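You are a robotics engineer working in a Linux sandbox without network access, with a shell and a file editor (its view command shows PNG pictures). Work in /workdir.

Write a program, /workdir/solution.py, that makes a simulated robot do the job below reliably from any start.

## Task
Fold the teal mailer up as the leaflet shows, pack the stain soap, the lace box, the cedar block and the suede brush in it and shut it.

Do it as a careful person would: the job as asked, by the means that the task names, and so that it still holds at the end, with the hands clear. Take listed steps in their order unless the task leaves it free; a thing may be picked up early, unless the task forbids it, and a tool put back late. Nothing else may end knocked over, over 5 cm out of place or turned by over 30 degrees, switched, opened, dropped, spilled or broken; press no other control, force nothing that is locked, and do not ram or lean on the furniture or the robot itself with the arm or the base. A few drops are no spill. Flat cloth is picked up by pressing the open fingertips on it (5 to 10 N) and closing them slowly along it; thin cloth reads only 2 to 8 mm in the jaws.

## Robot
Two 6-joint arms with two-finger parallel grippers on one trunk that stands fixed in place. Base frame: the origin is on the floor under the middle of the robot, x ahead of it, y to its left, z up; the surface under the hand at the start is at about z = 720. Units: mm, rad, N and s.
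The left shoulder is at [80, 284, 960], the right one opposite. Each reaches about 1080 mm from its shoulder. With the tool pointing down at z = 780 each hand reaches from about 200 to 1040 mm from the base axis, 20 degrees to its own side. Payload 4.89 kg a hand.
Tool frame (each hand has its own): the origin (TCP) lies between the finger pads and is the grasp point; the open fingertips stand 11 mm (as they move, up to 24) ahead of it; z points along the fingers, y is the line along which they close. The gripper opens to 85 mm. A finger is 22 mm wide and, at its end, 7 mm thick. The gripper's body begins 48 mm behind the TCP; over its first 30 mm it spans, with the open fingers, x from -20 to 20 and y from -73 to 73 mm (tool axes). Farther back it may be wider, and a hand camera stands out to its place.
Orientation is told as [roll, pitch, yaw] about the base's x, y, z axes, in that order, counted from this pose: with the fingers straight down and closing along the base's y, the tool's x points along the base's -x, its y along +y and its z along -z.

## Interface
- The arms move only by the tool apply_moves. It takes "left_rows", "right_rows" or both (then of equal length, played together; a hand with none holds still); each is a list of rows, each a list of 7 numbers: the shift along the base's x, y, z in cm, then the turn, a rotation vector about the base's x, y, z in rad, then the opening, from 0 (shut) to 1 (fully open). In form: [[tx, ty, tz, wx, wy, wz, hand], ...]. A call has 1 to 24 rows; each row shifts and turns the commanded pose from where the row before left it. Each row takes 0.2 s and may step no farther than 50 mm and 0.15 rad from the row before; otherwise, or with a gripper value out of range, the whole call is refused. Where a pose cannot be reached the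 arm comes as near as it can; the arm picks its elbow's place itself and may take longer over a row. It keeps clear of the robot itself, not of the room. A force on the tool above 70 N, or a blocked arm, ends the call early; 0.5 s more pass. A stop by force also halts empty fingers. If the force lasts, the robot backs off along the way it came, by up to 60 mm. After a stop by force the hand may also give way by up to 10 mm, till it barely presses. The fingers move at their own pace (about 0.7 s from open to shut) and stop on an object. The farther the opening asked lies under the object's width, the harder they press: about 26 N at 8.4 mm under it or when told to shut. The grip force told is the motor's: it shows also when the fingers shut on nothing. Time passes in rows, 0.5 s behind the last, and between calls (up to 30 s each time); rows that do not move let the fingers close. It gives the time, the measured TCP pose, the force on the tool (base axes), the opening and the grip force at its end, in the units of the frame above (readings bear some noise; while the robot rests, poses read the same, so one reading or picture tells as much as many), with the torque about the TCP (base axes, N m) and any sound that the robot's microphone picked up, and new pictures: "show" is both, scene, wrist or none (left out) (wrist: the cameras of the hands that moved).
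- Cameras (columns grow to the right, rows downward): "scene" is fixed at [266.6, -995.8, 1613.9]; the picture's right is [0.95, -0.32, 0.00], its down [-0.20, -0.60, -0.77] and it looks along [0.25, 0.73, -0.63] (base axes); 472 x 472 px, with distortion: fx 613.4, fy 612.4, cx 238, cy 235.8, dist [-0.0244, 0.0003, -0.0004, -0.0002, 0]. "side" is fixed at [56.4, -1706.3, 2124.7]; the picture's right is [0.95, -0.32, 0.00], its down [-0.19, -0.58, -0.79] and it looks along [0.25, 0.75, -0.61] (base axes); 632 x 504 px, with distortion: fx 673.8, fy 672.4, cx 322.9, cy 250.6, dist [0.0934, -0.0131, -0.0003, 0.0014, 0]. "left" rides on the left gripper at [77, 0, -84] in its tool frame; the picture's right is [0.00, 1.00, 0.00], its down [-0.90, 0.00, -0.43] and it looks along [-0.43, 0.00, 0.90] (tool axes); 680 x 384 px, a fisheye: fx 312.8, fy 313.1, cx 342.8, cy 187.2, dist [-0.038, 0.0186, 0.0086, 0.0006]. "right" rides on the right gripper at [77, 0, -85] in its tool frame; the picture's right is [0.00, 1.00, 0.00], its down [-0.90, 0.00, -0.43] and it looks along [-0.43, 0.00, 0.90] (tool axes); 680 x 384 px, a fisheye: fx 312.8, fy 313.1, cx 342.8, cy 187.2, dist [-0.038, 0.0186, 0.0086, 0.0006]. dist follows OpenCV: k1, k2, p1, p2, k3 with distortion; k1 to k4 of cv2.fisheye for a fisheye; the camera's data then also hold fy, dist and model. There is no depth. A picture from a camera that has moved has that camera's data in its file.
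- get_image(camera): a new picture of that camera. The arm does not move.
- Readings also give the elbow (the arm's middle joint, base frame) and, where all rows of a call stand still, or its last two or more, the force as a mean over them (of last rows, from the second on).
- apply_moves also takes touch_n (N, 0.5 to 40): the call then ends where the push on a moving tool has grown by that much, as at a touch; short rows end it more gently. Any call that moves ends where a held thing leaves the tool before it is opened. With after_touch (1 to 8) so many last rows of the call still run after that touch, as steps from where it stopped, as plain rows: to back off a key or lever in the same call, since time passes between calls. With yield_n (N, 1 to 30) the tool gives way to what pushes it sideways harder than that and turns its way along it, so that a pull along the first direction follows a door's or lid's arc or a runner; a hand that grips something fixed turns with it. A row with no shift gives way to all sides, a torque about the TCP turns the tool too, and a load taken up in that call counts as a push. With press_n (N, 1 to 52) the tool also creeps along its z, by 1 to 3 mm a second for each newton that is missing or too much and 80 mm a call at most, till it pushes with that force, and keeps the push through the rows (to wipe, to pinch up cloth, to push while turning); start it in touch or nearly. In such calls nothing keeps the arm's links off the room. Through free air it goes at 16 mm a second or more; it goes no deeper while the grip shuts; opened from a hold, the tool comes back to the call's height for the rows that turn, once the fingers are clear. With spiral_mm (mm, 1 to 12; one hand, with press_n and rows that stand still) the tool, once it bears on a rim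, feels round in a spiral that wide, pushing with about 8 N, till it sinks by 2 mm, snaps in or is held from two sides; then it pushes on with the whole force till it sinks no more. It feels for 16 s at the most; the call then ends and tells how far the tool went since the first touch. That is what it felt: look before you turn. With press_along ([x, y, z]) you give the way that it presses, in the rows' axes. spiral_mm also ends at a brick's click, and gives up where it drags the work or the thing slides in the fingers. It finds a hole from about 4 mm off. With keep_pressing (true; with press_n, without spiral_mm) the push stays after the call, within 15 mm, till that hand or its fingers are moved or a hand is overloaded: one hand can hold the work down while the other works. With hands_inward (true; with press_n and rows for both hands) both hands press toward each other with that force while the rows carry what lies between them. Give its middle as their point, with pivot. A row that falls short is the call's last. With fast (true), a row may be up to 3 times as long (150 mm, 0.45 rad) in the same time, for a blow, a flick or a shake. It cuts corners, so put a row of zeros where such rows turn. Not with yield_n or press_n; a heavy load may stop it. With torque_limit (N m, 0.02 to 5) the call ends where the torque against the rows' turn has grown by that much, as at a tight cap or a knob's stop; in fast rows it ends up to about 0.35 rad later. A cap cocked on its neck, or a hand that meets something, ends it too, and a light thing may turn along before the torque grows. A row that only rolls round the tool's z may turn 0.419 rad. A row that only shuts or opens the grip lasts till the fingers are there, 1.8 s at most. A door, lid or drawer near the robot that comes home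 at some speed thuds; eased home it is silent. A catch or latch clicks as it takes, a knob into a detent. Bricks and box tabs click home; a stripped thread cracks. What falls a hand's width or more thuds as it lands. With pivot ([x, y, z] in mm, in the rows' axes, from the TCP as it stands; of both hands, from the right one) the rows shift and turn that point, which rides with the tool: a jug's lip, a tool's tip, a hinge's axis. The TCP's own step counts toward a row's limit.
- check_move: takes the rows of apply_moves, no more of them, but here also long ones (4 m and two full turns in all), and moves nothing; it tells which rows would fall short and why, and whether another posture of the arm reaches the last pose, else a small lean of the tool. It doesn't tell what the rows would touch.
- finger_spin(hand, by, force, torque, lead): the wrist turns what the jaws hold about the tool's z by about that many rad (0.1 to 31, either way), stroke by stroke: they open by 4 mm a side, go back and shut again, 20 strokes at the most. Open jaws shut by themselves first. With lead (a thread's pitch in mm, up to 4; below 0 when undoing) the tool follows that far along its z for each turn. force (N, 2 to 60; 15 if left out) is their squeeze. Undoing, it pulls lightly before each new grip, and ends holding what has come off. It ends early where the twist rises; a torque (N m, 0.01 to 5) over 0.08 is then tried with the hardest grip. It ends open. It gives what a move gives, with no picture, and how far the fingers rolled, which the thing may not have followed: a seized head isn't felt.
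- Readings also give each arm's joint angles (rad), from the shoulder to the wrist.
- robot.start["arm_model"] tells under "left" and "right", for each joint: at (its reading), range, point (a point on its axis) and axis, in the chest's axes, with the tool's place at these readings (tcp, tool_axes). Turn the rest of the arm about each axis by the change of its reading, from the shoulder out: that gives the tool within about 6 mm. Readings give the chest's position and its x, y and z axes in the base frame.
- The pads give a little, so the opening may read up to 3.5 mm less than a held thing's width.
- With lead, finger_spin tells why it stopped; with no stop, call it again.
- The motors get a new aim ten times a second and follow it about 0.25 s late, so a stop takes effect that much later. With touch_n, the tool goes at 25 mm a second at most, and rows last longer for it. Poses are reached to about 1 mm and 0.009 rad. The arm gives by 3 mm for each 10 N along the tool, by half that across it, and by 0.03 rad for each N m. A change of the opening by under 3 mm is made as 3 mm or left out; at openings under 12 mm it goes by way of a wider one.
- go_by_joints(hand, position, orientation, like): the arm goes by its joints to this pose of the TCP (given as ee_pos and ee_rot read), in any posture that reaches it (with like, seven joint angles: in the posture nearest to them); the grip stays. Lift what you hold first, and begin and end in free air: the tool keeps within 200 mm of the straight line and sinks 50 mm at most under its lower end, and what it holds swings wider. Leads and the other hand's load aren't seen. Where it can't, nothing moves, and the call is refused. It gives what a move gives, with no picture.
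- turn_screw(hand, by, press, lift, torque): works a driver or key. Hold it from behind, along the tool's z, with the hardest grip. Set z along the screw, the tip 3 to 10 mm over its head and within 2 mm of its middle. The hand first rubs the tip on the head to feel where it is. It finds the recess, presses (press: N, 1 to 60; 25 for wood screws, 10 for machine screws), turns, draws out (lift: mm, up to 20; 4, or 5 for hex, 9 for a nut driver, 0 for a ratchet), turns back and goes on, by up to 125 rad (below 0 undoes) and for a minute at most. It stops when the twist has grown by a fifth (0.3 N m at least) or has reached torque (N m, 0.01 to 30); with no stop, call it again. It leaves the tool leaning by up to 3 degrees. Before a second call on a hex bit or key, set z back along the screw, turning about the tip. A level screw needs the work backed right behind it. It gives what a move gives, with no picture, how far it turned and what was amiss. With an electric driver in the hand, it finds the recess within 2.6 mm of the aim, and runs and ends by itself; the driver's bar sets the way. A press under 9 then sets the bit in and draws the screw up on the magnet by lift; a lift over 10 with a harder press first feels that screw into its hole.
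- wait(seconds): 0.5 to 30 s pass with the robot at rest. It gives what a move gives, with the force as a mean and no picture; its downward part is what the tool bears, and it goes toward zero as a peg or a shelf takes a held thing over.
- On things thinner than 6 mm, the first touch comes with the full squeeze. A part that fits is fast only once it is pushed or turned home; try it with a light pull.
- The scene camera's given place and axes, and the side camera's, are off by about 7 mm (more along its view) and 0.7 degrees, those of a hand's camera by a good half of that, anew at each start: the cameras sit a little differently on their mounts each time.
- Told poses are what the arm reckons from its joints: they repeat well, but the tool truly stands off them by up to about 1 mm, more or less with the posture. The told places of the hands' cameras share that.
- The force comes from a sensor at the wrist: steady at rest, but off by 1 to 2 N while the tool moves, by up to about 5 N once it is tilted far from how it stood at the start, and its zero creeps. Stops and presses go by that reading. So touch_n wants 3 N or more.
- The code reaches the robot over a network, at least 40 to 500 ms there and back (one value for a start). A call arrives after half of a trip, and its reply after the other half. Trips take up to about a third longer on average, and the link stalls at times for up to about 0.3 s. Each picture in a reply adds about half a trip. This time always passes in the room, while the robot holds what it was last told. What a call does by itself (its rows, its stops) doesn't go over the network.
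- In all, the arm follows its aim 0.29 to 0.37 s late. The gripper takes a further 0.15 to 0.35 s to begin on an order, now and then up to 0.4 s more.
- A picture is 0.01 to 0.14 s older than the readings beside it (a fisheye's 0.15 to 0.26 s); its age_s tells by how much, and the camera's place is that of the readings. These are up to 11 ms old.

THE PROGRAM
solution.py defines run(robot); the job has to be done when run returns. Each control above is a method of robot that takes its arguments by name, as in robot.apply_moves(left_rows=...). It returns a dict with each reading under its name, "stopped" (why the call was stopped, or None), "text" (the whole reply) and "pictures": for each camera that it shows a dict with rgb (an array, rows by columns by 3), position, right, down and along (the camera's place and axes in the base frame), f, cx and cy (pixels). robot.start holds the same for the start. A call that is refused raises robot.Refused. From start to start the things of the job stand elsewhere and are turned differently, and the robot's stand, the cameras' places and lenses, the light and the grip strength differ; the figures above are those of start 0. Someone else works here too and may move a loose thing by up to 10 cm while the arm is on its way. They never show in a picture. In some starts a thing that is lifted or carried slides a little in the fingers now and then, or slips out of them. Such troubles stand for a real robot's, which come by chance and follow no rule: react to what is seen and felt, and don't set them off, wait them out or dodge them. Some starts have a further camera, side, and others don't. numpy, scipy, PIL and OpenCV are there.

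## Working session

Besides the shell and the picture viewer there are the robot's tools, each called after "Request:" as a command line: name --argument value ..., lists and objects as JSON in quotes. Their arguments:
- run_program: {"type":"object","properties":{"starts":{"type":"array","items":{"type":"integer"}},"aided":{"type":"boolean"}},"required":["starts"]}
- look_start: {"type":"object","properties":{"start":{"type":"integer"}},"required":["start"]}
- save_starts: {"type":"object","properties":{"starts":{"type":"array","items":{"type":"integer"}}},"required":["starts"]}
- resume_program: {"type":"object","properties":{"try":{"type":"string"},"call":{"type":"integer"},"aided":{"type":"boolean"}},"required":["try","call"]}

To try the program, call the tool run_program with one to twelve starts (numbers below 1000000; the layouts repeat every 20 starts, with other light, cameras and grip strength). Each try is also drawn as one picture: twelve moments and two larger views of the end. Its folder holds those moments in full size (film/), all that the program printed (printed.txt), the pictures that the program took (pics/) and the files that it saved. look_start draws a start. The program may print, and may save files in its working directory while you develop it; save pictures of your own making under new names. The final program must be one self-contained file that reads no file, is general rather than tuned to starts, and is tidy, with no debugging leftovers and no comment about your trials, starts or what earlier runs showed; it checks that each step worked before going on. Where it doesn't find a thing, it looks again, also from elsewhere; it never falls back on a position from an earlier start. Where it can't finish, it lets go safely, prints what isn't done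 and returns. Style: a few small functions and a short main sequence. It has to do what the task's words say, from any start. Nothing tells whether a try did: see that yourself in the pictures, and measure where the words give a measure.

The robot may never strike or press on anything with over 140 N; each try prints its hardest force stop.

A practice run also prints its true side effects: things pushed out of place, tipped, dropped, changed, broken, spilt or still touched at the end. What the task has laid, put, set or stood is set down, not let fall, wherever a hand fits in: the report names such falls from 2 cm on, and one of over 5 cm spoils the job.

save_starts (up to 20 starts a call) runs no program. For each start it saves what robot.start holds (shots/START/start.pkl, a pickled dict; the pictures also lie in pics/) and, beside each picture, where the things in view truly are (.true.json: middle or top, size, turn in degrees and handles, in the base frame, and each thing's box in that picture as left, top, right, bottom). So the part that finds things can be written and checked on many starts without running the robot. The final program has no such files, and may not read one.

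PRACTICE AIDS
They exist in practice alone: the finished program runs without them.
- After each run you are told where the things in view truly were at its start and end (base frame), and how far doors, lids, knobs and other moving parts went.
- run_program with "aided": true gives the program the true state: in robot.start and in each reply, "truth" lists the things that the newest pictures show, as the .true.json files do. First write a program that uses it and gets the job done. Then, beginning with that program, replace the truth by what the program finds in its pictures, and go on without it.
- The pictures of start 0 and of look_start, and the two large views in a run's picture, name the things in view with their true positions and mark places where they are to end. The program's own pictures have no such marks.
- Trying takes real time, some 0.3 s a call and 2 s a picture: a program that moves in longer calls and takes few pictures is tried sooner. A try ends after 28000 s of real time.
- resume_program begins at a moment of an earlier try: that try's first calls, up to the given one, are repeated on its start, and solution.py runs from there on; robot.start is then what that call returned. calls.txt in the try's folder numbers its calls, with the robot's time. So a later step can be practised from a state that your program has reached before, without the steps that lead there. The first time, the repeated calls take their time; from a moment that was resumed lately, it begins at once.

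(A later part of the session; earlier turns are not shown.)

View /workdir/out/m.png

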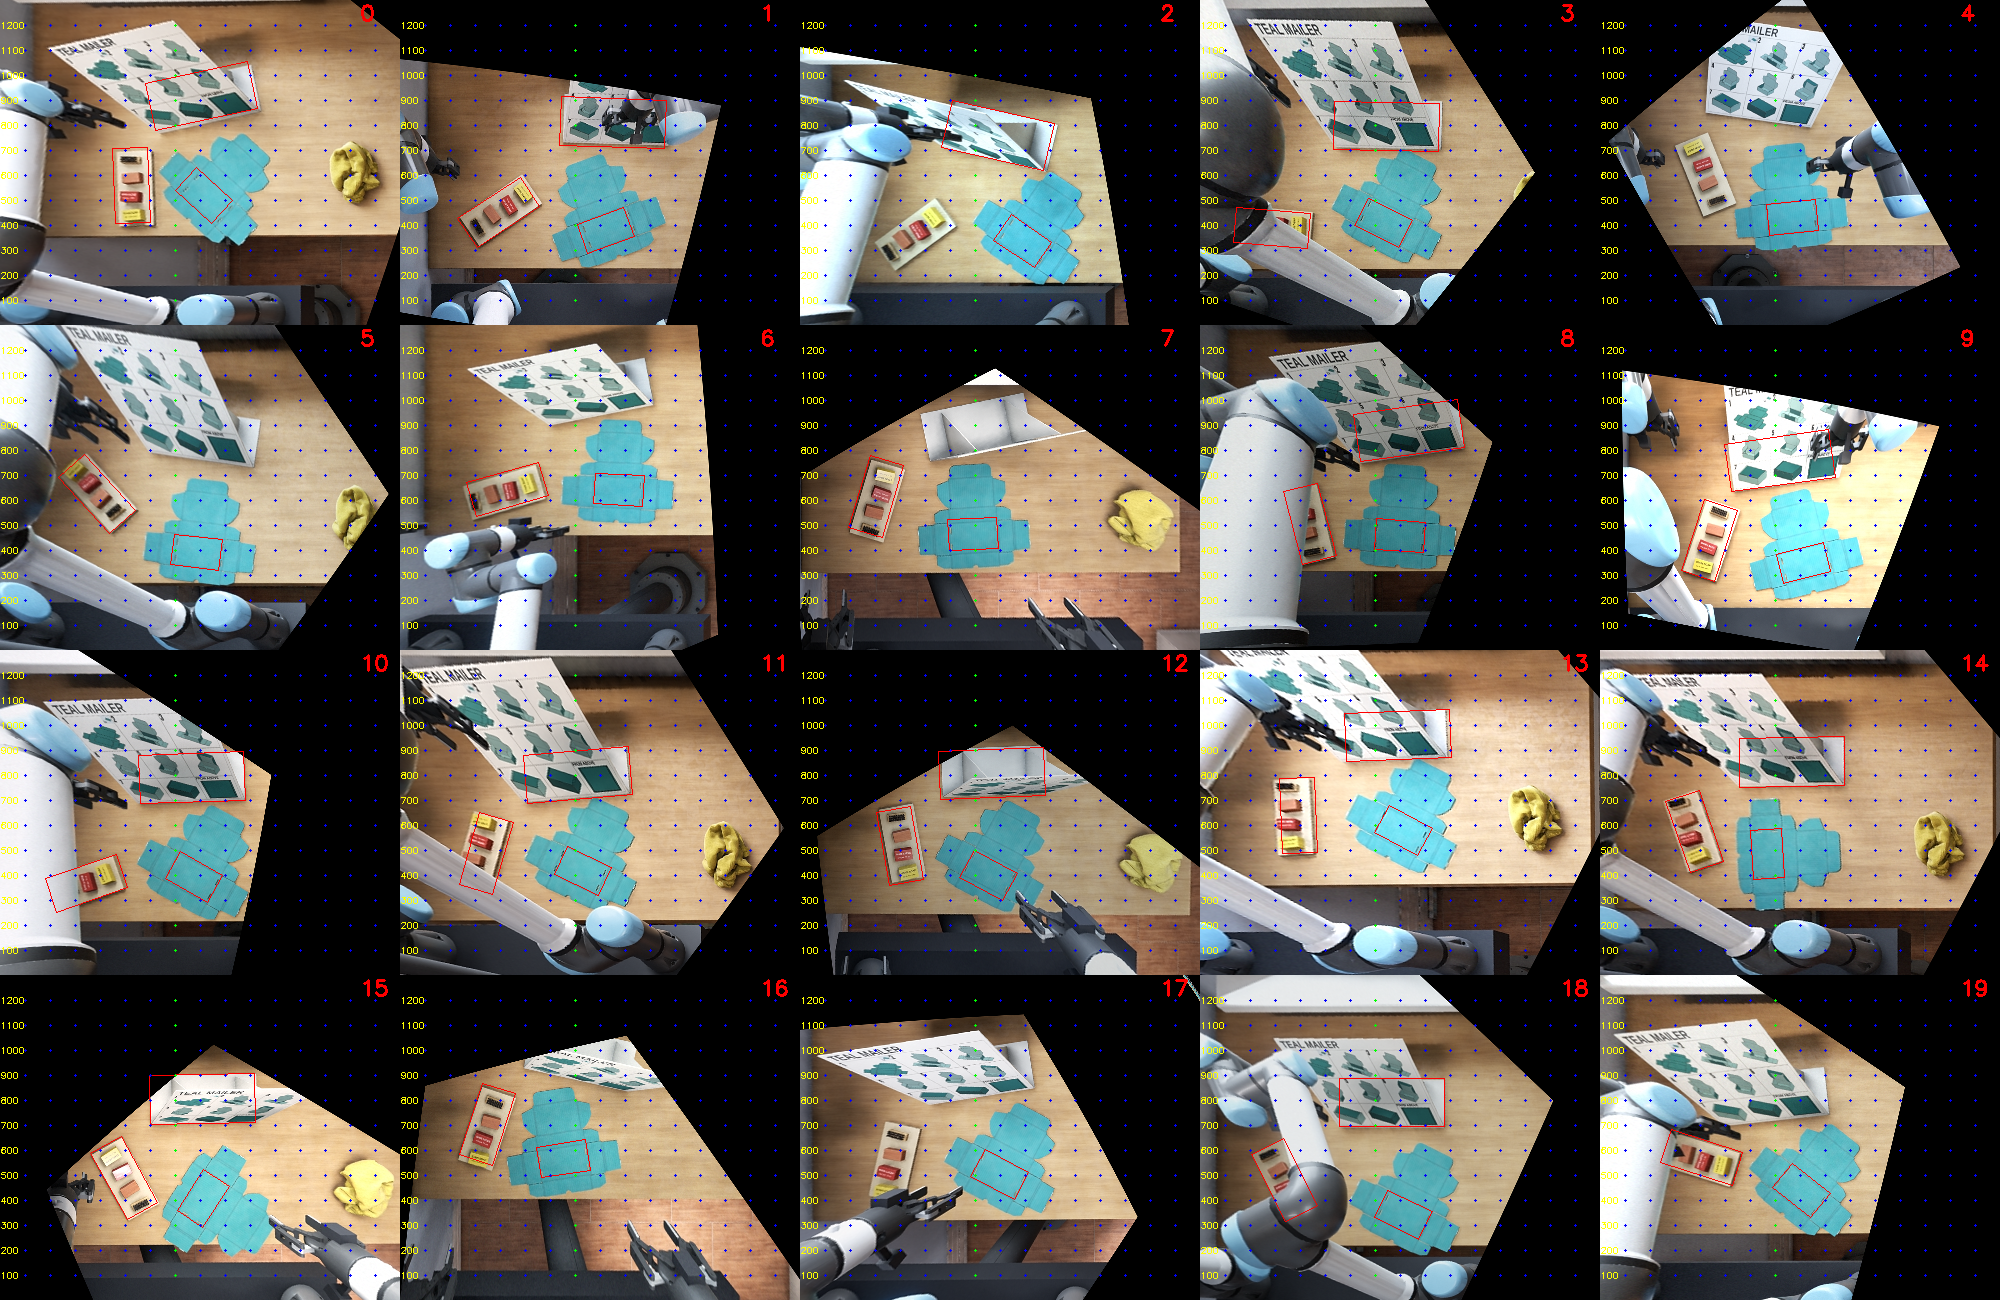

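```bash
cd /workdir && ls -la . exp tools runs out | head -120 && cat exp/lib.py && cat mk lg
```

```text
.:
total 56
drwxr-xr-x 10 agent agent 4096 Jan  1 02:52 .
drwxr-xr-x 22 root  root  4096 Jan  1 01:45 ..
drwxr-xr-x  2 agent agent 4096 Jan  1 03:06 __pycache__
drwxr-xr-x  2 agent agent 4096 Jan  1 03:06 exp
-rwxr-xr-x  1 agent agent  112 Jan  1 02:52 lg
-rwxr-xr-x  1 agent agent   86 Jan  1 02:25 mk
drwxr-xr-x  2 agent agent 4096 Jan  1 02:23 out
drwxr-xr-x  2 agent agent 4096 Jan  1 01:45 pics
drwxr-xr-x 13 agent agent 4096 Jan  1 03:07 runs
drwxr-xr-x 22 agent agent 4096 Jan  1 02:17 shots
-rw-r--r--  1 agent agent 4824 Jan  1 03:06 solution.py
drwxr-xr-x  3 agent agent 4096 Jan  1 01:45 start0
drwxr-xr-x  2 agent agent 4096 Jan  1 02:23 tools

exp:
total 40
drwxr-xr-x  2 agent agent 4096 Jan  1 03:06 .
drwxr-xr-x 10 agent agent 4096 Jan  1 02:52 ..
-rw-r--r--  1 agent agent  858 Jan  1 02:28 e1.py
-rw-r--r--  1 agent agent 1328 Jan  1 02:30 e2.py
-rw-r--r--  1 agent agent 1936 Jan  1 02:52 e3.py
-rw-r--r--  1 agent agent  475 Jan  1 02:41 e4.py
-rw-r--r--  1 agent agent 1133 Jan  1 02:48 e5.py
-rw-r--r--  1 agent agent 1945 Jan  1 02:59 e6.py
-rw-r--r--  1 agent agent  839 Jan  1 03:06 e7.py
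-rw-r--r--  1 agent agent 3985 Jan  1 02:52 lib.py

out:
total 25296
drwxr-xr-x  2 agent agent    4096 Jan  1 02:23 .
drwxr-xr-x 10 agent agent    4096 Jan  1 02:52 ..
-rw-r--r--  1 agent agent 4042326 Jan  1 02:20 all_left_0.png
-rw-r--r--  1 agent agent 2634210 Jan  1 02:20 all_left_1.png
-rw-r--r--  1 agent agent 4259651 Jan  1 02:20 all_right_0.png
-rw-r--r--  1 agent agent 2846254 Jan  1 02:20 all_right_1.png
-rw-r--r--  1 agent agent 3927603 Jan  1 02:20 all_scene_0.png
-rw-r--r--  1 agent agent 2495307 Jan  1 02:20 all_scene_1.png
-rw-r--r--  1 agent agent 3056655 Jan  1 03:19 m.png
-rw-r--r--  1 agent agent 2621267 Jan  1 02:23 m2.png

runs:
total 52
drwxr-xr-x 13 agent agent 4096 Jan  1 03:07 .
drwxr-xr-x 10 agent agent 4096 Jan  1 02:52 ..
drwxr-xr-x  4 agent agent 4096 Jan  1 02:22 002_start6
drwxr-xr-x  4 agent agent 4096 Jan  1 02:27 003_start7
drwxr-xr-x  4 agent agent 4096 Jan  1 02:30 004_start7
drwxr-xr-x  4 agent agent 4096 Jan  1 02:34 005_start7
drwxr-xr-x  4 agent agent 4096 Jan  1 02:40 006_start7
drwxr-xr-x  4 agent agent 4096 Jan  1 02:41 007_start7
drwxr-xr-x  4 agent agent 4096 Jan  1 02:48 008_start7
drwxr-xr-x  4 agent agent 4096 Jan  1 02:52 009_start7
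drwxr-xr-x  4 agent agent 4096 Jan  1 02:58 010_start7
drwxr-xr-x  4 agent agent 4096 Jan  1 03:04 011_start7
drwxr-xr-x  4 agent agent 4096 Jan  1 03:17 012_start7

tools:
total 24
drwxr-xr-x  2 agent agent 4096 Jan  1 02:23 .
drwxr-xr-x 10 agent agent 4096 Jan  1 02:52 ..
-rw-r--r--  1 agent agent 1058 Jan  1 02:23 cam.py
-rw-r--r--  1 agent agent  500 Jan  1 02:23 mont.py
-rw-r--r--  1 agent agent 1013 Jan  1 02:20 overview.py
-rw-r--r--  1 agent agent  897 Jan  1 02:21 parts.py
import numpy as np
from scipy.spatial.transform import Rotation as Rot
np.set_printoptions(precision=1,suppress=True,linewidth=200)
import builtins
def print(*a):
    with open('log.txt','a') as f: builtins.print(*a,file=f)
DOWN=np.diag([-1.,1,-1])
def rv(*a): return Rot.from_rotvec(np.array(a,float)).as_matrix()
def Rx(d): return rv(np.radians(d),0,0)
def Ry(d): return rv(0,np.radians(d),0)
def Rz(d): return rv(0,0,np.radians(d))
def tiplen(g):
    return float(np.interp(g*85,[0,10,20,30,40,50,60,70,78,85],[24,24,23.6,23,22,20.6,18.6,16.1,13.5,11]))
class Bot:
    def __init__(s,robot):
        s.robot=robot; s.r=robot.start; s.cmd={}; s.g={}; s.T={}; s.n=0
        for h in('left','right'):
            s.cmd[h]=s.pose(h); s.g[h]=min(1,s.r[h+'_finger_gap']/85) if s.r[h+'_finger_gap']>2 else 0
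        s.note(s.r)
    def pose(s,h):
        return np.array(s.r[h+'_ee_pos'],float), Rot.from_euler('xyz',s.r[h+'_ee_rot']).as_matrix()@DOWN
    def force(s,h): return np.array(s.r[h+'_contact_force'])
    def note(s,r):
        for t in r.get('truth') or []: s.T[t['name'].replace('teal mailer ','')]=dict(t,n=s.n)
    def rows(s,h,way,step,turn):
        p,R=s.cmd[h]; g=s.g[h]; out=[]
        for w in way:
            p1,R1=w[0],w[1]; g1=w[2] if len(w)>2 and w[2] is not None else g
            d=p1-p; a=Rot.from_matrix(R1@R.T).as_rotvec()
            n=max(1,int(np.ceil(max(np.linalg.norm(d)/step,np.linalg.norm(a)/turn))))
            out.append((d,a,g,g1,n)); p,R,g=p1,R1,g1
        return out
    def move(s,left=None,right=None,step=45,turn=.14,**kw):
        ways={h:w for h,w in(('left',left),('right',right)) if w}
        segs={h:s.rows(h,w,step,turn) for h,w in ways.items()}
        m=max(len(v) for v in segs.values()); rows={h:[] for h in ways}
        for i in range(m):
            n=max(v[i][4] for v in segs.values() if i<len(v))
            for h,v in segs.items():
                if i<len(v): d,a,g,g1,_=v[i]; rows[h]+=[[*map(float,d/n/10),*map(float,a/n),float(g1)]]*n
                else: rows[h]+=[[0,0,0,0,0,0,float(v[-1][3])]]*n
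        N=len(next(iter(rows.values())))
        for i in range(0,N,24):
            s.r=s.robot.apply_moves(**{h+'_rows':v[i:i+24] for h,v in rows.items()},**kw); s.n+=1; s.note(s.r)
            if s.r['stopped']: break
        for h,w in ways.items():
            s.g[h]=segs[h][-1][3]
            s.cmd[h]=s.pose(h) if 'press_n' in kw else (np.array(w[-1][0],float),w[-1][1])
        if s.r['stopped']:
            s.cmd={h:s.pose(h) for h in s.cmd}
            if 'as was asked' not in str(s.r['stopped']): print('STOPPED',s.r['stopped'])
        return s.r
    def look(s,*cams):
        out=[]
        for c in cams:
            r=s.robot.get_image(camera=c); s.n+=1; s.note(r); out.append(r['pictures'][c])
        return out
    def angles(s,tag='',cams=('scene','side')):
        n=s.n; s.look(*cams)
        sh=lambda k:''.join(w[0] for w in k.split()).upper() if k!='lid' else 'LID'
        m=s.T['teal mailer']
        print(tag,'#%d'%s.n,m['centre'],m['yaw'],m['tilt'],' '.join('%s=%.0f'%(sh(k),t['now']) for k,t in sorted(s.T.items()) if 'now' in t and t['n']>n and abs(t['now'])>.5))
    def frame(s):
        m=s.T['teal mailer']; s.o=np.array([*m['centre'][:2],720.]); s.B=Rz(m['yaw'])
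    def at(s,u,v,z,yaw=0,lu=0,lv=0,g=0,y=0):
        """fingertip at box (u,v,z); hand's body leaning lu deg toward +u, lv deg toward +v"""
        R=s.B@Ry(lu)@Rx(-lv)@Rz(90+yaw)@DOWN
        return (s.o+s.B@np.array([u,v,z],float)-R@np.array([0,y,tiplen(g)]),R,g)
    def tip(s,h):
        p,R=s.pose(h); return (p+R[:,2]*tiplen(s.r[h+'_finger_gap']/85)-s.o)@s.B
    def say(s,tag=''):
        print(tag,'t=%.1f'%s.r['time'],*['| %s tip %s F %s gap %.1f'%(h[0],s.tip(h),s.force(h)@s.B,s.r[h+'_finger_gap']) for h in('left','right')])
    def press(s,h,f):
        for i in range(6):
            e=f-s.force(h)[2]
            if abs(e)<2.5: break
            p,R=s.cmd[h]; s.move(**{h:[(p-[0,0,min(e*.3,5)],R)]})
#!/bin/bash
cat exp/lib.py exp/$1.py > solution.py; python3 -m py_compile solution.py
#!/bin/bash
D=$(ls -d /workdir/runs/* | tail -1); echo $D; cat $(find $D -name log.txt); tail -5 $D/printed.txt
```

```bash
cd /workdir && cat exp/e6.py exp/e7.py tools/cam.py tools/mont.py tools/overview.py
```

```text
def run(robot):
    b=Bot(robot); b.frame(); at=b.at
    g=1
    A=lambda v,z,lv=-5,g=g:at(25,v,z,yaw=90,lv=lv,g=g,y=42.5*g)
    b.move(left=[at(0,30,150,lv=45,g=1)],right=[A(-135,100)])
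    b.move(left=[at(0,30,16,lv=45,g=1)],right=[A(-130,10)])
    b.move(right=[A(-130,-5)],touch_n=4)
    z=10+(b.pose('right')[0][2]-A(-130,10)[0][2]); print('z',z)
    r=b.move(left=[at(0,30,-5,lv=45,g=1)],touch_n=4); b.say('touch')
    b.press('left',35)
    b.move(right=[A(-130,z-.8),A(-120,z-.8)])
    for v in np.arange(-116,-100,2.):
        b.move(right=[A(v,z-.8)])
        if (b.force('right')@b.B)[1]<-16: break
    b.say('edge %.0f'%v)
    b.look('right'); b.frame2=b.T['teal mailer']['centre']; print(b.frame2)
    hv=-61.5+2
    rad=hv-v
    def arc(a): q=np.radians(a); return A(hv-rad*np.cos(q),z-.8+rad*np.sin(q))
    b.move(right=[arc(a) for a in (5,10,15,20,25,30)],show='wrist'); b.say('arc'); print(b.T['front wall']['now'])
    b.move(right=[arc(a) for a in (35,40,45,50,55)],show='wrist'); b.say('arc'); print(b.T['front wall']['now'])
    b.move(right=[A(-140,45)]); b.angles('free',('right',))
    if b.T['front wall']['now']<5: return
    def P(a,r=45,g=0):
        q=np.radians(a); return A(hv-r*np.cos(q)-1.5*np.sin(q)-(7 if g==0 else 0),1.5+r*np.sin(q)-1.5*np.cos(q),g=g,lv=-20)
    b.move(right=[A(-140,15,g=0)]*5); b.move(right=[P(5,70)])
    b.move(right=[P(x) for x in (5,20,30,40)])
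    for a in (60,75,90,105,120,135,150,165):
        b.move(right=[P(x) for x in range(50,a+1,5)]); b.say('fold %d'%a); b.angles('held',('right',))
        b.move(right=[P(x) for x in range(a,20,-10)]); b.angles('free',('right',))
        if a in(90,135):
            robot.wait(seconds=20); b.angles('later',('right',))
            b.move(right=[P(x) for x in range(30,a+1,5)]); robot.wait(seconds=20); b.r=robot.wait(seconds=1); b.say('after hold'); 
            b.move(right=[P(x) for x in range(a,20,-10)]); b.angles('free2',('right',))
def run(robot):
    b=Bot(robot); b.look('right'); b.frame(); at=b.at
    A=lambda v,z,lv=-5,g=1:at(25,v,z,yaw=90,lv=lv,g=g,y=42.5*g)
    hv=-61.5
    def P(a,r=45,g=0):
        q=np.radians(a); return A(hv-r*np.cos(q)-1.5*np.sin(q)-(7 if g==0 else 0),1.5+r*np.sin(q)-1.5*np.cos(q),g=g,lv=-20)
    b.move(right=[A(-150,15,g=0)]*5); b.move(right=[P(5,75)])
    b.move(right=[P(x) for x in (5,20,30,40)])
    for a,holds in ((110,(0,0,0,5,10,20,30,60)),(140,(0,10,30,60))):
      for t in holds:
        b.move(right=[P(x) for x in range(20,a+1,10)])
        for k in range(0,t,30): b.r=robot.wait(seconds=min(t,30))
        if t in(0,60): b.say('fold %d'%a); b.angles('held',('right',))
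        b.move(right=[P(x) for x in range(a,20,-10)]); b.angles('free after %d'%t,('right',))
      robot.wait(seconds=30); b.angles('later',('right',))
import json,numpy as np,cv2
from PIL import Image
def load(p):
    d=json.load(open(p.replace('.png','.json')))
    d['rgb']=np.array(Image.open(p).convert('RGB'))
    for k in ('position','right','down','along','dist'): d[k]=np.array(d[k],float)
    return d
def project(c,P):
    Q=(np.asarray(P,float)-c['position'])@np.array([c['right'],c['down'],c['along']]).T
    k=c['dist']
    if c['model']=='fisheye':
        r=np.hypot(Q[...,0],Q[...,1])+1e-9; th=np.arctan2(r,Q[...,2]); t2=th*th
        td=th*(1+t2*(k[0]+t2*(k[1]+t2*(k[2]+t2*k[3]))))
        x,y=Q[...,0]*td/r,Q[...,1]*td/r
    else:
        x,y=Q[...,0]/Q[...,2],Q[...,1]/Q[...,2]; r2=x*x+y*y
        g=1+r2*(k[0]+r2*(k[1]+r2*k[4]))
        x,y=x*g+2*k[2]*x*y+k[3]*(r2+2*x*x),y*g+k[2]*(r2+2*y*y)+2*k[3]*x*y
    return np.stack([c['f']*x+c['cx'],c['fy']*y+c['cy']],-1)
def rect(c,o,ex,ey,xs,ys):
    X,Y=np.meshgrid(xs,ys); P=np.array(o)+X[...,None]*np.array(ex)+Y[...,None]*np.array(ey)
    uv=project(c,P).astype(np.float32)
    return cv2.remap(c['rgb'],uv[...,0],uv[...,1],cv2.INTER_CUBIC)
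import sys
from PIL import Image,ImageDraw
out=sys.argv[1]; nc=int(sys.argv[2]); sc=float(sys.argv[3]); fs=sys.argv[4:]
ims=[Image.open(f).convert('RGB') for f in fs]
ims=[i.resize((int(i.width*sc),int(i.height*sc)),Image.LANCZOS) for i in ims]
w=max(i.width for i in ims);h=max(i.height for i in ims)
M=Image.new('RGB',(w*nc,h*((len(ims)+nc-1)//nc)))
for i,im in enumerate(ims):
    ImageDraw.Draw(im).text((3,3),fs[i].split('/')[-1],fill=(255,0,0))
    M.paste(im,(w*(i%nc),h*(i//nc)))
M.save(out)
import json,glob,pickle,numpy as np
from PIL import Image
for s in range(20):
    d=pickle.load(open(f'shots/{s}/start.pkl','rb'))
    T={}
    for f in glob.glob(f'shots/{s}/pics/*.true.json'):
        for t in json.load(open(f))['things']: T[t['name']]=t
    print('==',s,list(d['pictures']),'L',d['left_ee_pos'],d['left_ee_rot'],'R',d['right_ee_pos'],d['right_ee_rot'],'scene',d['pictures']['scene']['position'])
    for n,t in T.items():
        if 'size' in t: print('   ',n,t.get('centre',t.get('top')),t['size'],t['yaw'],t.get('foot_top_z'))
for cam,nc in (('scene',4),('right',3),('left',3)):
    ims=[Image.fromarray(pickle.load(open(f'shots/{s}/start.pkl','rb'))['pictures'][cam]['rgb']) for s in range(20)]
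    w=max(i.width for i in ims);h=max(i.height for i in ims)
    for part in range(2):
        sub=ims[part*12:(part+1)*12]
        M=Image.new('RGB',(w*nc,h*((len(sub)+nc-1)//nc)))
        for i,im in enumerate(sub): M.paste(im,(w*(i%nc),h*(i//nc)))
        M.save(f'out/all_{cam}_{part}.png')
```

View /workdir/start0/pics/000_side.png

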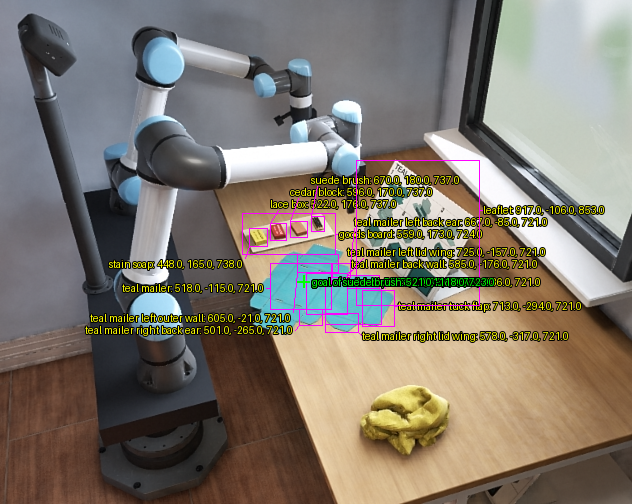

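View /workdir/out/m.png

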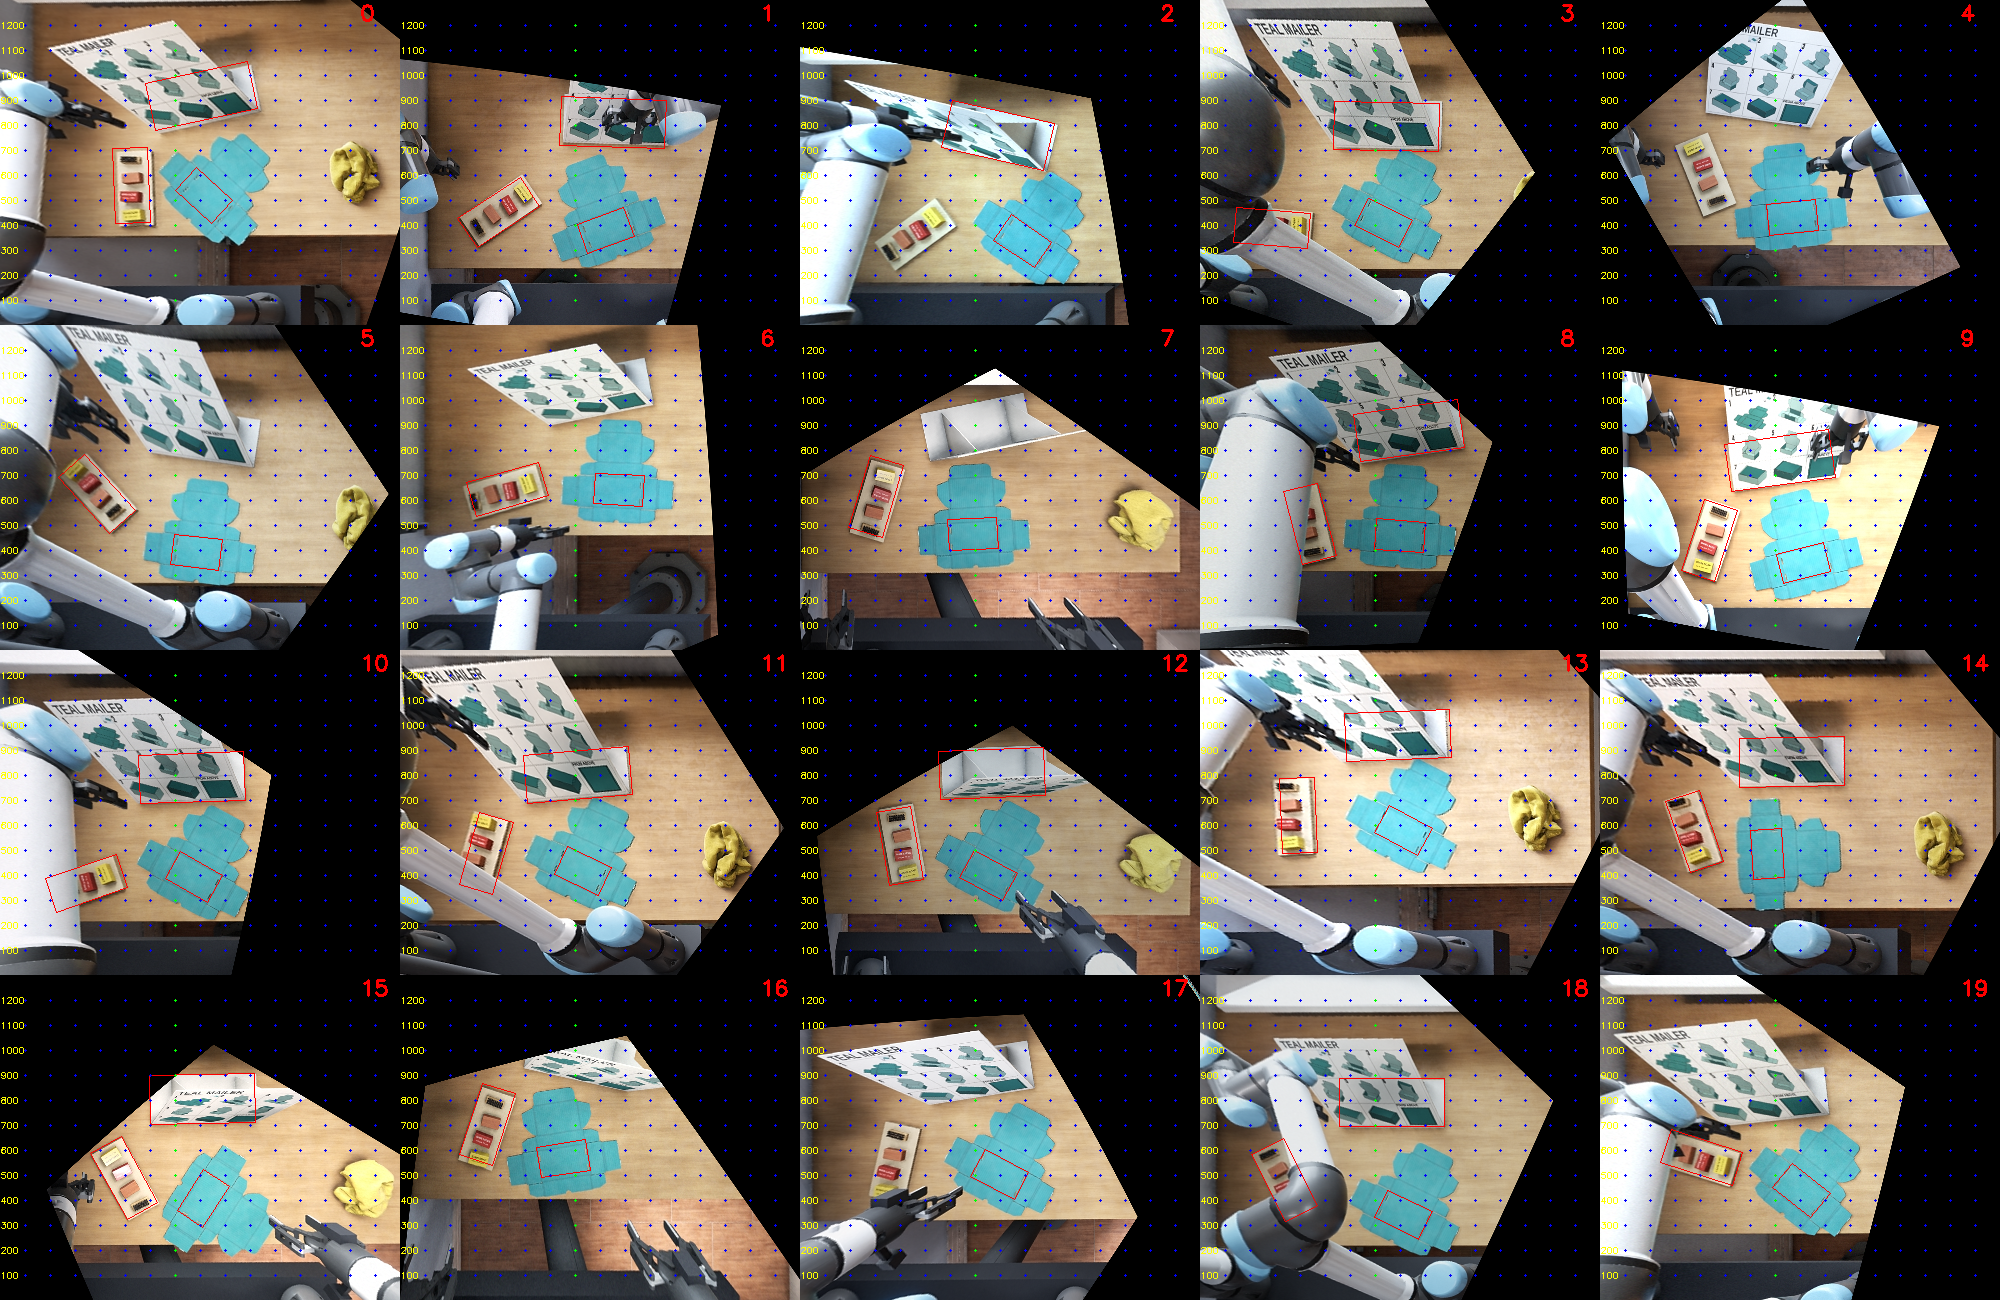

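```bash
cd /workdir && python3 tools/overview.py | head -40; cat shots/7/pics/000_side.true.json | head -c 7000; ls runs/011_start7 runs/011_start7/pics runs/011_start7/film
```

```text
== 0 ['scene', 'right', 'left', 'side'] L [678.7, 377.4, 959.6] [0.0, 0.0, 0.0] R [639.5, -178.5, 1059.8] [0.0, -0.002, 0.002] scene [ 266.6 -995.8 1613.9]
    teal mailer [518.0, -115.0, 721.0] [196.0, 123.0, 3.0] -133.0 [720.0, 723.0]
    stain soap [448.0, 165.0, 738.0] [72.0, 42.0, 18.0] -85.0 [729.0, 747.0]
    teal mailer inside [521.0, -118.0, 723.0] [152.0, 96.0] -133.0 None
    lace box [522.0, 176.0, 737.0] [70.0, 40.0, 17.0] -91.0 [729.0, 746.0]
    cedar block [596.0, 170.0, 737.0] [70.0, 40.0, 17.0] -85.0 [729.0, 746.0]
    suede brush [670.0, 180.0, 737.0] [75.0, 30.0, 17.0] -91.0 [729.0, 746.0]
    goods board [559.0, 173.0, 724.0] [140.0, 300.0, 9.0] -88.0 [720.0, 729.0]
    leaflet [917.0, -106.0, 853.0] [420.0, 193.0, 265.0] -78.0 [720.0, 985.0]
== 1 ['scene', 'right', 'left', 'side'] L [477.0, 443.5, 1039.9] [0.0, 0.001, -0.002] R [633.1, -90.9, 993.8] [0.0, 0.0, 0.0] scene [ 974.1  355.8 1586. ]
    teal mailer [377.0, -123.0, 721.0] [196.0, 123.0, 3.0] -70.0 [720.0, 723.0]
    stain soap [516.0, 216.0, 738.0] [72.0, 42.0, 18.0] 37.0 [729.0, 747.0]
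    teal mailer inside [381.0, -122.0, 723.0] [152.0, 96.0] -70.0 None
    lace box [468.0, 272.0, 737.0] [70.0, 40.0, 17.0] 31.0 [729.0, 746.0]
    cedar block [432.0, 338.0, 737.0] [70.0, 40.0, 17.0] 37.0 [729.0, 746.0]
    suede brush [384.0, 394.0, 737.0] [75.0, 30.0, 17.0] 31.0 [729.0, 746.0]
    leaflet [809.0, -153.0, 853.0] [420.0, 193.0, 265.0] -92.0 [720.0, 985.0]
    goods board [450.0, 305.0, 724.0] [140.0, 300.0, 9.0] 34.0 [720.0, 729.0]
== 2 ['scene', 'right', 'left', 'side'] L [665.1, 422.2, 1026.8] [0.0, 0.0, 0.0] R [699.3, -145.6, 955.4] [0.0, 0.0, 0.002] scene [ -418.1 -1079.2  1973. ]
    teal mailer [335.0, -191.0, 721.0] [196.0, 123.0, 3.0] -124.0 [720.0, 723.0]
    stain soap [435.0, 159.0, 738.0] [72.0, 42.0, 18.0] 39.0 [729.0, 747.0]
    teal mailer inside [338.0, -193.0, 723.0] [152.0, 96.0] -124.0 None
    lace box [385.0, 214.0, 737.0] [70.0, 40.0, 17.0] 33.0 [729.0, 746.0]
    cedar block [347.0, 279.0, 737.0] [70.0, 40.0, 17.0] 39.0 [729.0, 746.0]
    suede brush [298.0, 334.0, 737.0] [75.0, 30.0, 17.0] 33.0 [729.0, 746.0]
    leaflet [758.0, -92.0, 853.0] [420.0, 193.0, 265.0] -103.0 [720.0, 985.0]
== 3 ['scene', 'right', 'left', 'side'] L [412.6, 504.1, 1010.0] [0.0, 0.0, 0.002] R [560.1, 29.2, 1042.8] [0.0, -0.002, 0.002] scene [ 640.2 -589.9 1461.6]
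    teal mailer [408.0, -33.0, 721.0] [196.0, 123.0, 3.0] -117.0 [720.0, 723.0]
    stain soap [382.0, 301.0, 738.0] [72.0, 42.0, 18.0] -2.0 [729.0, 747.0]
    teal mailer inside [411.0, -35.0, 723.0] [152.0, 96.0] -117.0 None
    lace box [381.0, 375.0, 737.0] [70.0, 40.0, 17.0] -8.0 [729.0, 746.0]
    cedar block [396.0, 448.0, 737.0] [70.0, 40.0, 17.0] -2.0 [729.0, 746.0]
    suede brush [395.0, 522.0, 737.0] [75.0, 30.0, 17.0] -8.0 [729.0, 746.0]
    goods board [388.0, 412.0, 724.0] [140.0, 300.0, 9.0] -5.0 [720.0, 729.0]
    leaflet [793.0, -45.0, 853.0] [420.0, 193.0, 265.0] -91.0 [720.0, 985.0]
== 4 ['scene', 'right', 'left', 'side'] L [566.3, 448.2, 993.7] [-0.002, 0.0, 0.002] R [553.4, -88.6, 973.9] [0.0, 0.0, 0.004] scene [1127.9  258.8 1433.2]
    teal mailer [430.0, -71.0, 721.0] [196.0, 123.0, 3.0] -84.0 [720.0, 723.0]
    stain soap [700.0, 313.0, 738.0] [72.0, 42.0, 18.0] 115.0 [729.0, 747.0]
    teal mailer inside [434.0, -71.0, 723.0] [152.0, 96.0] -84.0 None
    lace box [635.0, 278.0, 737.0] [70.0, 40.0, 17.0] 109.0 [729.0, 746.0]
{"time_s": 0.0, "things": [{"name": "teal mailer", "centre": [464.0, 8.0, 721.0], "size": [196.0, 123.0, 3.0], "yaw": -87.0, "tilt": 0, "foot_top_z": [720.0, 723.0], "box": [242, 230, 339, 286]}, {"name": "stain soap", "centre": [722.0, 366.0, 738.0], "size": [72.0, 42.0, 18.0], "yaw": 76.0, "tilt": 0, "foot_top_z": [729.0, 747.0], "box": [362, 381, 411, 428]}, {"name": "teal mailer inside", "top": [468.0, 9.0, 723.0], "size": [152.0, 96.0], "yaw": -87.0}, {"name": "lace box", "centre": [649.0, 380.0, 737.0], "size": [70.0, 40.0, 17.0], "yaw": 70.0, "tilt": 0, "foot_top_z": [729.0, 746.0], "box": [387, 355, 431, 397]}, {"name": "cedar block", "centre": [580.0, 409.0, 737.0], "size": [70.0, 40.0, 17.0], "yaw": 76.0, "tilt": 0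, "foot_top_z": [729.0, 746.0], "box": [415, 337, 458, 374]}, {"name": "suede brush", "centre": [507.0, 423.0, 737.0], "size": [75.0, 30.0, 17.0], "yaw": 70.0, "tilt": 0, "foot_top_z": [729.0, 746.0], "box": [436, 317, 475, 349]}, {"name": "teal mailer back wall", "centre": [555.0, 13.0, 721.0], "moves": "turns", "axis": [0.06, -1.0, 0.0], "pivot": [525.0, 12.0, 721.0], "now": -0.0, "shut_open": [90.0, 0.0], "box": [229, 260, 315, 303]}, {"name": "teal mailer lid", "centre": [643.0, 18.0, 721.0], "moves": "turns", "axis": [0.06, -1.0, 0.0], "pivot": [583.0, 15.0, 721.0], "now": -0.0, "shut_open": [90.0, 0.0], "box": [199, 277, 300, 342]}, {"name": "teal mailer right back ear", "centre": [560.0, -109.0, 721.0], "handles": [[557.0, -131.0, 721.0]], "moves": "turns", "axis": [-1.0, -0.06, 0.0], "pivot": [560.0, -81.0, 721.0], "now": 0.0, "shut_open": [90.0, 0.0], "box": [213, 254, 242, 275]}, {"name": "teal mailer right lid wing", "centre": [651.0, -90.0, 721.0], "handles": [[665.0, -109.0, 721.0]], "moves": "turns", "axis": [-1.0, -0.06, 0.0], "pivot": [646.0, -69.0, 721.0], "now": 0.0, "shut_open": [90.0, 0.0], "box": [188, 277, 232, 310]}, {"name": "goods board", "centre": [614.0, 395.0, 724.0], "size": [140.0, 300.0, 9.0], "yaw": 73.0, "tilt": 0, "foot_top_z": [720.0, 729.0], "box": [340, 306, 501, 452]}, {"name": "teal mailer left back ear", "centre": [546.0, 135.0, 721.0], "handles": [[541.0, 157.0, 721.0]], "moves": "turns", "axis": [1.0, 0.06, 0.0], "pivot": [550.0, 108.0, 721.0], "now": 0.0, "shut_open": [90.0, 0.0], "box": [303, 286, 336, 307]}, {"name": "teal mailer right outer wall", "centre": [471.0, -119.0, 721.0], "moves": "turns", "axis": [-1.0, -0.06, 0.0], "pivot": [470.0, -90.0, 721.0], "now": 0.0, "shut_open": [90.0, 0.0], "box": [221, 223, 268, 260]}, {"name":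 "teal mailer left lid wing", "centre": [638.0, 127.0, 721.0], "handles": [[651.0, 147.0, 721.0]], "moves": "turns", "axis": [1.0, 0.06, 0.0], "pivot": [637.0, 105.0, 721.0], "now": 0.0, "shut_open": [90.0, 0.0], "box": [274, 302, 309, 342]}, {"name": "teal mailer tuck flap", "centre": [728.0, 23.0, 721.0], "handles": [[746.0, 24.0, 721.0]], "moves": "turns", "axis": [0.06, -1.0, 0.0], "pivot": [703.0, 22.0, 721.0], "now": -0.0, "shut_open": [90.0, 0.0], "box": [190, 313, 269, 357]}, {"name": "teal mailer left outer wall", "centre": [457.0, 136.0, 721.0], "moves": "turns", "axis": [1.0, 0.06, 0.0], "pivot": [458.0, 106.0, 721.0], "now": 0.0, "shut_open": [90.0, 0.0], "box": [316, 252, 362, 295]}]}runs/011_start7:
calls.txt
film
film.png
log.txt
pics
printed.txt
solution.py

runs/011_start7/film:
00_0s.png
01_12s.png
02_18s.png
03_29s.png
04_34s.png
05_65s.png
06_90s.png
07_105s.png
08_113s.png
09_163s.png
10_174s.png
11_188s.png

runs/011_start7/pics:
000_left.json
000_left.png
000_right.json
000_right.png
000_scene.json
000_scene.png
000_side.json
000_side.png
018_right.json
018_right.png
019_right.json
019_right.png
020_right.json
020_right.png
023_right.json
023_right.png
029_right.json
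029_right.png
032_right.json
032_right.png
034_right.json
034_right.png
036_right.json
036_right.png
039_right.json
039_right.png
041_right.json
041_right.png
044_right.json
044_right.png
050_right.json
050_right.png
053_right.json
053_right.png
055_right.json
055_right.png
058_right.json
058_right.png
060_right.json
060_right.png
063_right.json
063_right.png
065_right.json
065_right.png
068_right.json
068_right.png
074_right.json
074_right.png
077_right.json
077_right.png
079_right.json
079_right.png
082_right.json
082_right.png
084_right.json
084_right.png
```

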